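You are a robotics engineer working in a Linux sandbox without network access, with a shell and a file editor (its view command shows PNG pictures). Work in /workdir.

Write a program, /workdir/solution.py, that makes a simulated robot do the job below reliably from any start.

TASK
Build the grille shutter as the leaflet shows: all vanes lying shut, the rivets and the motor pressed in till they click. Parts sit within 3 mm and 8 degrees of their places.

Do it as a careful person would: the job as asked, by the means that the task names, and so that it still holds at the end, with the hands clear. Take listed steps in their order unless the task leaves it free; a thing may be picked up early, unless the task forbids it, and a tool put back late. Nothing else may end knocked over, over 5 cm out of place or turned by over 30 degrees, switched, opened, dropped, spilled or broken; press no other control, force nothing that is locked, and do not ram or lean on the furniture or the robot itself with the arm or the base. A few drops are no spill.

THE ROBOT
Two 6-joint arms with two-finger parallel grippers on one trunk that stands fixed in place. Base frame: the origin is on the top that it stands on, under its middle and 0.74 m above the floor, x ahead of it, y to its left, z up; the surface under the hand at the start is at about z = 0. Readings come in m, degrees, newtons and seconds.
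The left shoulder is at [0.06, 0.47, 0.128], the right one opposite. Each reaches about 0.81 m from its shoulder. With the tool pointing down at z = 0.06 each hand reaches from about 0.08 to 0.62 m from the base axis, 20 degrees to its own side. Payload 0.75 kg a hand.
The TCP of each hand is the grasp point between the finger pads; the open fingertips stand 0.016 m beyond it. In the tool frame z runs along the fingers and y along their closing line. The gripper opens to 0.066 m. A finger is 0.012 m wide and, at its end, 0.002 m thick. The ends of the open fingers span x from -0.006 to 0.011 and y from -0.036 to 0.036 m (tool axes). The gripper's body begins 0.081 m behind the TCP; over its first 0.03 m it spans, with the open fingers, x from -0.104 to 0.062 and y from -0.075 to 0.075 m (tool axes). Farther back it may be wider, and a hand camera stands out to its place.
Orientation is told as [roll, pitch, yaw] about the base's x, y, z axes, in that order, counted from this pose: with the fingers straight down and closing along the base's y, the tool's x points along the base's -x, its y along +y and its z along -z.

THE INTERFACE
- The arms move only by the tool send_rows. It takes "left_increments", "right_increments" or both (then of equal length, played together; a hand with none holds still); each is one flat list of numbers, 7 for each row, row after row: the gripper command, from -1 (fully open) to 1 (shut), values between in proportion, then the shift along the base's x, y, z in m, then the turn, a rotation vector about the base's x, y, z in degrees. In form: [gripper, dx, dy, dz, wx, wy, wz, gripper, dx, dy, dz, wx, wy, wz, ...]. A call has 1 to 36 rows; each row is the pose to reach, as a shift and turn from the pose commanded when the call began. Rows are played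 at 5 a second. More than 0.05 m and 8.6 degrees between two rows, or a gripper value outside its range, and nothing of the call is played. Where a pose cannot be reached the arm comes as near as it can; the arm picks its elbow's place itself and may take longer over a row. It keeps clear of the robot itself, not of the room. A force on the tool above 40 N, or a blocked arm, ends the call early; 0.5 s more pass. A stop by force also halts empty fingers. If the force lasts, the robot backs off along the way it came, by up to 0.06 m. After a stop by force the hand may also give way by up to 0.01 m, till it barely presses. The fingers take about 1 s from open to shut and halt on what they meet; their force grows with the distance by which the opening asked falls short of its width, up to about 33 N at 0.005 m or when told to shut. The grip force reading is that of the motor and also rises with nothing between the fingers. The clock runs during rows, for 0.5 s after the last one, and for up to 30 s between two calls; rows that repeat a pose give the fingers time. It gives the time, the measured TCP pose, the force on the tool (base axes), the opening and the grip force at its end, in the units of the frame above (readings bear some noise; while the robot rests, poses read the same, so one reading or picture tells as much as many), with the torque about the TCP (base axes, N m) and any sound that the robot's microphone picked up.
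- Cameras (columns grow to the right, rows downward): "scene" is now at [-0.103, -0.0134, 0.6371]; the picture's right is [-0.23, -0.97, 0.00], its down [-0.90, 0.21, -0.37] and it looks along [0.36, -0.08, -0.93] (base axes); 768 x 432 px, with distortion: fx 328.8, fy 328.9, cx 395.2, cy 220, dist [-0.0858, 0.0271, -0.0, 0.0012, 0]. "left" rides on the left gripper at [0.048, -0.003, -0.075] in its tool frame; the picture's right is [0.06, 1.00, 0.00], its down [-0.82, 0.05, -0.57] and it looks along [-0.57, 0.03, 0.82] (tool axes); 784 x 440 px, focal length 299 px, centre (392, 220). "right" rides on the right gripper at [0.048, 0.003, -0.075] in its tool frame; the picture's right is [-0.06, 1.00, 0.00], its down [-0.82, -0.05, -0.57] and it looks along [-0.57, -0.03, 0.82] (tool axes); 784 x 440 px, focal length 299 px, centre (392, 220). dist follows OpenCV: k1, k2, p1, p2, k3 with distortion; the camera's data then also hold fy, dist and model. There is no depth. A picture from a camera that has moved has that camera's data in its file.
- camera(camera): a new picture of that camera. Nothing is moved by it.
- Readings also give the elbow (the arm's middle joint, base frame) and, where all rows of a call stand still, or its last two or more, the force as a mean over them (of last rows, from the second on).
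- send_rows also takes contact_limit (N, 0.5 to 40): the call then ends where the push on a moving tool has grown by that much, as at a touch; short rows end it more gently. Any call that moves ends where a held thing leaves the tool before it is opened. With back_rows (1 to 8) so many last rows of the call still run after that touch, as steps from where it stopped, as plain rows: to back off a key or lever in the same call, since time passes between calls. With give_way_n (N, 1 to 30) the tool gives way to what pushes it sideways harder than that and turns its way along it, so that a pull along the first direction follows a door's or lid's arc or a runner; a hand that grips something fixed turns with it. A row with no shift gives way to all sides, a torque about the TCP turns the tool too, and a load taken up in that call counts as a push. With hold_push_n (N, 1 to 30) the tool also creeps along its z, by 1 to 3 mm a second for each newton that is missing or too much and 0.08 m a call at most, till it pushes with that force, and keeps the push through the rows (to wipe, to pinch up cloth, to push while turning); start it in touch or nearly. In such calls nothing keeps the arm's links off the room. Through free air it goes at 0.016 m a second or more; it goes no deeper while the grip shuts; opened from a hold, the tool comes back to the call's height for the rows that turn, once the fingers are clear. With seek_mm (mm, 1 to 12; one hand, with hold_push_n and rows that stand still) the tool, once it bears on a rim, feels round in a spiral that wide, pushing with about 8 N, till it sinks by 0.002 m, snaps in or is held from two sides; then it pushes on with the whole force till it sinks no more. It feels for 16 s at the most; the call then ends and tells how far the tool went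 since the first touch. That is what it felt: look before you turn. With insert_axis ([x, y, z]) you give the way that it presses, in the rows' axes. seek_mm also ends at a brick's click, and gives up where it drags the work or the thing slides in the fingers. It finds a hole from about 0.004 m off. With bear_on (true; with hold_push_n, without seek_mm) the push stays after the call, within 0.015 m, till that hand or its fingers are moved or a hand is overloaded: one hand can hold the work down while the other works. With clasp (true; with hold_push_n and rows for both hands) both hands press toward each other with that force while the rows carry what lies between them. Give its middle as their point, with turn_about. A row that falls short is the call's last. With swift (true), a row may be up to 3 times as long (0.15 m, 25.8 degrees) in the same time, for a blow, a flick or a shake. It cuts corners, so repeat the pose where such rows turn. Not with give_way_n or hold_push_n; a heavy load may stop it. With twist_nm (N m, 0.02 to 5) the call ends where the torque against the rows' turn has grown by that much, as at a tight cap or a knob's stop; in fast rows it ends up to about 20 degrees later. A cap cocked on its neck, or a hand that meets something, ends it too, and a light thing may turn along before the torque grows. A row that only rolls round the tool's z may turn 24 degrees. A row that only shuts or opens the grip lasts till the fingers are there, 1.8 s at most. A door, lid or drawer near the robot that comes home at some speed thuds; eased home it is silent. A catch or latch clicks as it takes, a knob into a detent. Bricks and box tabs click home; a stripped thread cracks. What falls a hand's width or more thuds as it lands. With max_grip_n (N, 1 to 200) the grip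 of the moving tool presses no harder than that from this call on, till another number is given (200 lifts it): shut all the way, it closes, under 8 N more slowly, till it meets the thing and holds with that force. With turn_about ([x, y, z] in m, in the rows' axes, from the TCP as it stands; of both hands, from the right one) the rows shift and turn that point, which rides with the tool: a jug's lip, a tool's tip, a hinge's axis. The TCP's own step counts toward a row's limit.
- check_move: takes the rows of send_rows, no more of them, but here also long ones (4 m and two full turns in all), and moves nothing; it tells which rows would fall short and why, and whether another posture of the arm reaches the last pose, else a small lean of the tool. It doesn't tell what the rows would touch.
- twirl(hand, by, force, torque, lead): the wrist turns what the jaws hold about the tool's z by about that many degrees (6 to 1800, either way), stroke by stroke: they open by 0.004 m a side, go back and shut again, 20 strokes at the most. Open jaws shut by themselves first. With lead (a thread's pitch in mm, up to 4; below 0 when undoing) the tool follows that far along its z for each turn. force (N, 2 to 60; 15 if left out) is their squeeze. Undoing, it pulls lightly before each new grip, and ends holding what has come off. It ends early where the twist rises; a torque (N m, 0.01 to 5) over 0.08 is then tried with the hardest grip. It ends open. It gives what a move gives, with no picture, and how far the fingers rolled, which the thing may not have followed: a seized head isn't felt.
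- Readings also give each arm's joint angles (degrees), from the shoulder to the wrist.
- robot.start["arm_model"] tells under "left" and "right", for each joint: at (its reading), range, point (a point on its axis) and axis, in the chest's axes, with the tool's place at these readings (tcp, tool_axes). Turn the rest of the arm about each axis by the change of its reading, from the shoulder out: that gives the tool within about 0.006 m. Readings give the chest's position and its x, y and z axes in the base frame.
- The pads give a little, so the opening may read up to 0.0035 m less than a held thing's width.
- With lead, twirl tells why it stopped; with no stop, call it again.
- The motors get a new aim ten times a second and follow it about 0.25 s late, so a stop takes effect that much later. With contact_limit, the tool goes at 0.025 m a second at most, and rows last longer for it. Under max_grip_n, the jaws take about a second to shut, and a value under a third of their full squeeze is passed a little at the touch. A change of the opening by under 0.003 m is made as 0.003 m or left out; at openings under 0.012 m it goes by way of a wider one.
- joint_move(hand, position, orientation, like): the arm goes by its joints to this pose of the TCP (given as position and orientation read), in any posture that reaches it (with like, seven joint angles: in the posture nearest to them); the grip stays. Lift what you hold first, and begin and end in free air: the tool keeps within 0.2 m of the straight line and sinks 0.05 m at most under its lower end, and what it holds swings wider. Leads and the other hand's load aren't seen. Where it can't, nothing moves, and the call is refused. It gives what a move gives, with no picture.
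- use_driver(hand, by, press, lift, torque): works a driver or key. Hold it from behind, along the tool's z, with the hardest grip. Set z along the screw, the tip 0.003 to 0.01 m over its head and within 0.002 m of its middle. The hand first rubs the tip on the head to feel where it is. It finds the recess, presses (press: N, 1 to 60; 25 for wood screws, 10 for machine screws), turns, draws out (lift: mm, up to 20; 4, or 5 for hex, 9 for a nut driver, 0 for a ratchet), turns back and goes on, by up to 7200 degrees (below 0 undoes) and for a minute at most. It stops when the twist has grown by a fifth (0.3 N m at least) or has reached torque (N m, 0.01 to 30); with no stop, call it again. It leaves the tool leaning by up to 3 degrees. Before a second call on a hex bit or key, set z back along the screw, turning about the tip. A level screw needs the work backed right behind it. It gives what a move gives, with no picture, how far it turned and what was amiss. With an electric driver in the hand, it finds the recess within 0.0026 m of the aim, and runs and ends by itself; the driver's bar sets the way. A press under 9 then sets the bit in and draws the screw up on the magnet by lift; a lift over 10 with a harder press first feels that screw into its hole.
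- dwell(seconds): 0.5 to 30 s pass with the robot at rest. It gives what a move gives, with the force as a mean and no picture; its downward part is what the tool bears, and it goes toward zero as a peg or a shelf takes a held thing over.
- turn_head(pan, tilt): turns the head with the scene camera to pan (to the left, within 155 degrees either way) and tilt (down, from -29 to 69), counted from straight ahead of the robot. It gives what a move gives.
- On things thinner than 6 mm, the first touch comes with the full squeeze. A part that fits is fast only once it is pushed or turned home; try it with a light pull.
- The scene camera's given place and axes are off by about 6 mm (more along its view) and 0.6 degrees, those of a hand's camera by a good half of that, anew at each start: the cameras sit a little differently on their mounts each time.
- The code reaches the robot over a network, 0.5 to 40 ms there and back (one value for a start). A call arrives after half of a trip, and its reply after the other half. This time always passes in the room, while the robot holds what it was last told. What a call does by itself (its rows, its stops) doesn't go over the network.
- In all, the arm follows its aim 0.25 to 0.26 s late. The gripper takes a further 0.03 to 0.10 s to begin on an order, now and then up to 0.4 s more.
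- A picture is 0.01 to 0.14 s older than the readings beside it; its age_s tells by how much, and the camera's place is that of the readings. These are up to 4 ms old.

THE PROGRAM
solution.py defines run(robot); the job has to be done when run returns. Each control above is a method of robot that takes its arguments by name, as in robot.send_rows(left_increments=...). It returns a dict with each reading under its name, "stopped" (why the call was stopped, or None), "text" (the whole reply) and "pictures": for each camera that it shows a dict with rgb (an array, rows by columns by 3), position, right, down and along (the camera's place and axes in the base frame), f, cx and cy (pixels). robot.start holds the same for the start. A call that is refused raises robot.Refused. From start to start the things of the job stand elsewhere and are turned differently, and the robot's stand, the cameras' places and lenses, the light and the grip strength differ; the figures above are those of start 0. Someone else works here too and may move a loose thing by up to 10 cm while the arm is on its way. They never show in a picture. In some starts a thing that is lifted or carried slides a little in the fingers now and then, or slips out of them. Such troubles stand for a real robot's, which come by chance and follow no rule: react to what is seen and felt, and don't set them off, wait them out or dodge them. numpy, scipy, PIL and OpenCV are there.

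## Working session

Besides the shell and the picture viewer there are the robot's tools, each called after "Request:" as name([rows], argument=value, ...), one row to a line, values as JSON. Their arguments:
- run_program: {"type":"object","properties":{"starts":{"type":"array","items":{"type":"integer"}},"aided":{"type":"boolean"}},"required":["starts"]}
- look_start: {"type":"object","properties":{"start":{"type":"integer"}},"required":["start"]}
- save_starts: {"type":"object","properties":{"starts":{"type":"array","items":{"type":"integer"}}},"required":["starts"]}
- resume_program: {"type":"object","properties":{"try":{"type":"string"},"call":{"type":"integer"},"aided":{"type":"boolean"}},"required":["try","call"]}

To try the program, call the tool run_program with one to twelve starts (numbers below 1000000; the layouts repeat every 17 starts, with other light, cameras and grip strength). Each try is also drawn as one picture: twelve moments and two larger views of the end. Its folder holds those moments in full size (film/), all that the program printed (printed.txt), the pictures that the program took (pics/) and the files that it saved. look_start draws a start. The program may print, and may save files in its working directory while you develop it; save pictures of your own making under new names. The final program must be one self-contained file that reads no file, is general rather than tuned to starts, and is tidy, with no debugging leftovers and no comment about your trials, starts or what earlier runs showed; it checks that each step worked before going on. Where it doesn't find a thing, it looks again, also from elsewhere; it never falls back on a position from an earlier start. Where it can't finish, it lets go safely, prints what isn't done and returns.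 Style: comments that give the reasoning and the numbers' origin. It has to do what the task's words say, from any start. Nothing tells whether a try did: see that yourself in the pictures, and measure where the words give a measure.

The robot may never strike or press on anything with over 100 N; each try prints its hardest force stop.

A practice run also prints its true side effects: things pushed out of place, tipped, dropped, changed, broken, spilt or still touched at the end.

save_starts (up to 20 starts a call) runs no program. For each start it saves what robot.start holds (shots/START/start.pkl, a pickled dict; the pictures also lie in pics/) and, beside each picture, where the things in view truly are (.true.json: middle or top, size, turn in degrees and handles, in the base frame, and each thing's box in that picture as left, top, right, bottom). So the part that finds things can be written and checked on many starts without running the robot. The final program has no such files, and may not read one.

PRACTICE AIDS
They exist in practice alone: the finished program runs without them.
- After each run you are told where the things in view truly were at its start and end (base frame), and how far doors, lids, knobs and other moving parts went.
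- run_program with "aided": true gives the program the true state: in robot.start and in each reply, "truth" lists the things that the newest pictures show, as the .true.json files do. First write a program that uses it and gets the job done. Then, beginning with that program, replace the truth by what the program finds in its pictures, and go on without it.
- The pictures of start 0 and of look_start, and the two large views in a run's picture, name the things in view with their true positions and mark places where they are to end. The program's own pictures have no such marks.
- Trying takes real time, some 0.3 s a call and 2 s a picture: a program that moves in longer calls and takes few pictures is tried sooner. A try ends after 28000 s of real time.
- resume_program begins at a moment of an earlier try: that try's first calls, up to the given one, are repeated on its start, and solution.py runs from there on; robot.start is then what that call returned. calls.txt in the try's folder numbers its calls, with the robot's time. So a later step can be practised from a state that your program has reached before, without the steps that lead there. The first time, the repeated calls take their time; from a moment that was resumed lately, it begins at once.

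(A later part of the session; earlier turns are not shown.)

View /workdir/dev/a.png

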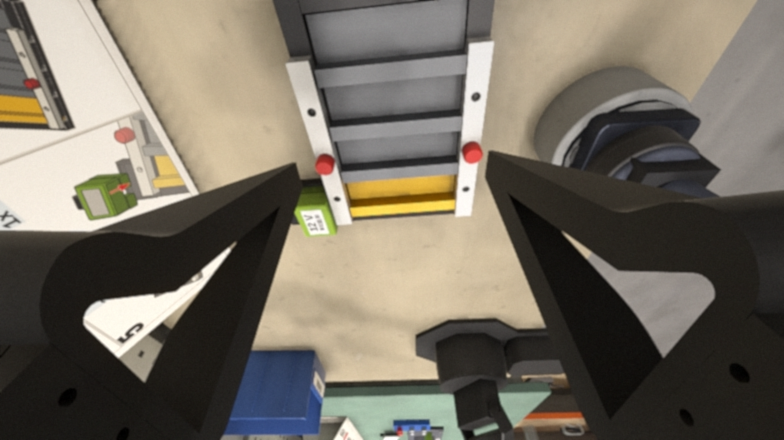

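```bash
cd /workdir && cmp solution.py dev/final_033.py && echo identical && python3 -m py_compile solution.py && echo compiles && wc -l solution.py && grep -nE "truth|open\(|imwrite|pickle|np\.save|np\.load" solution.py | head
```

```text
identical
compiles
1762 solution.py
```

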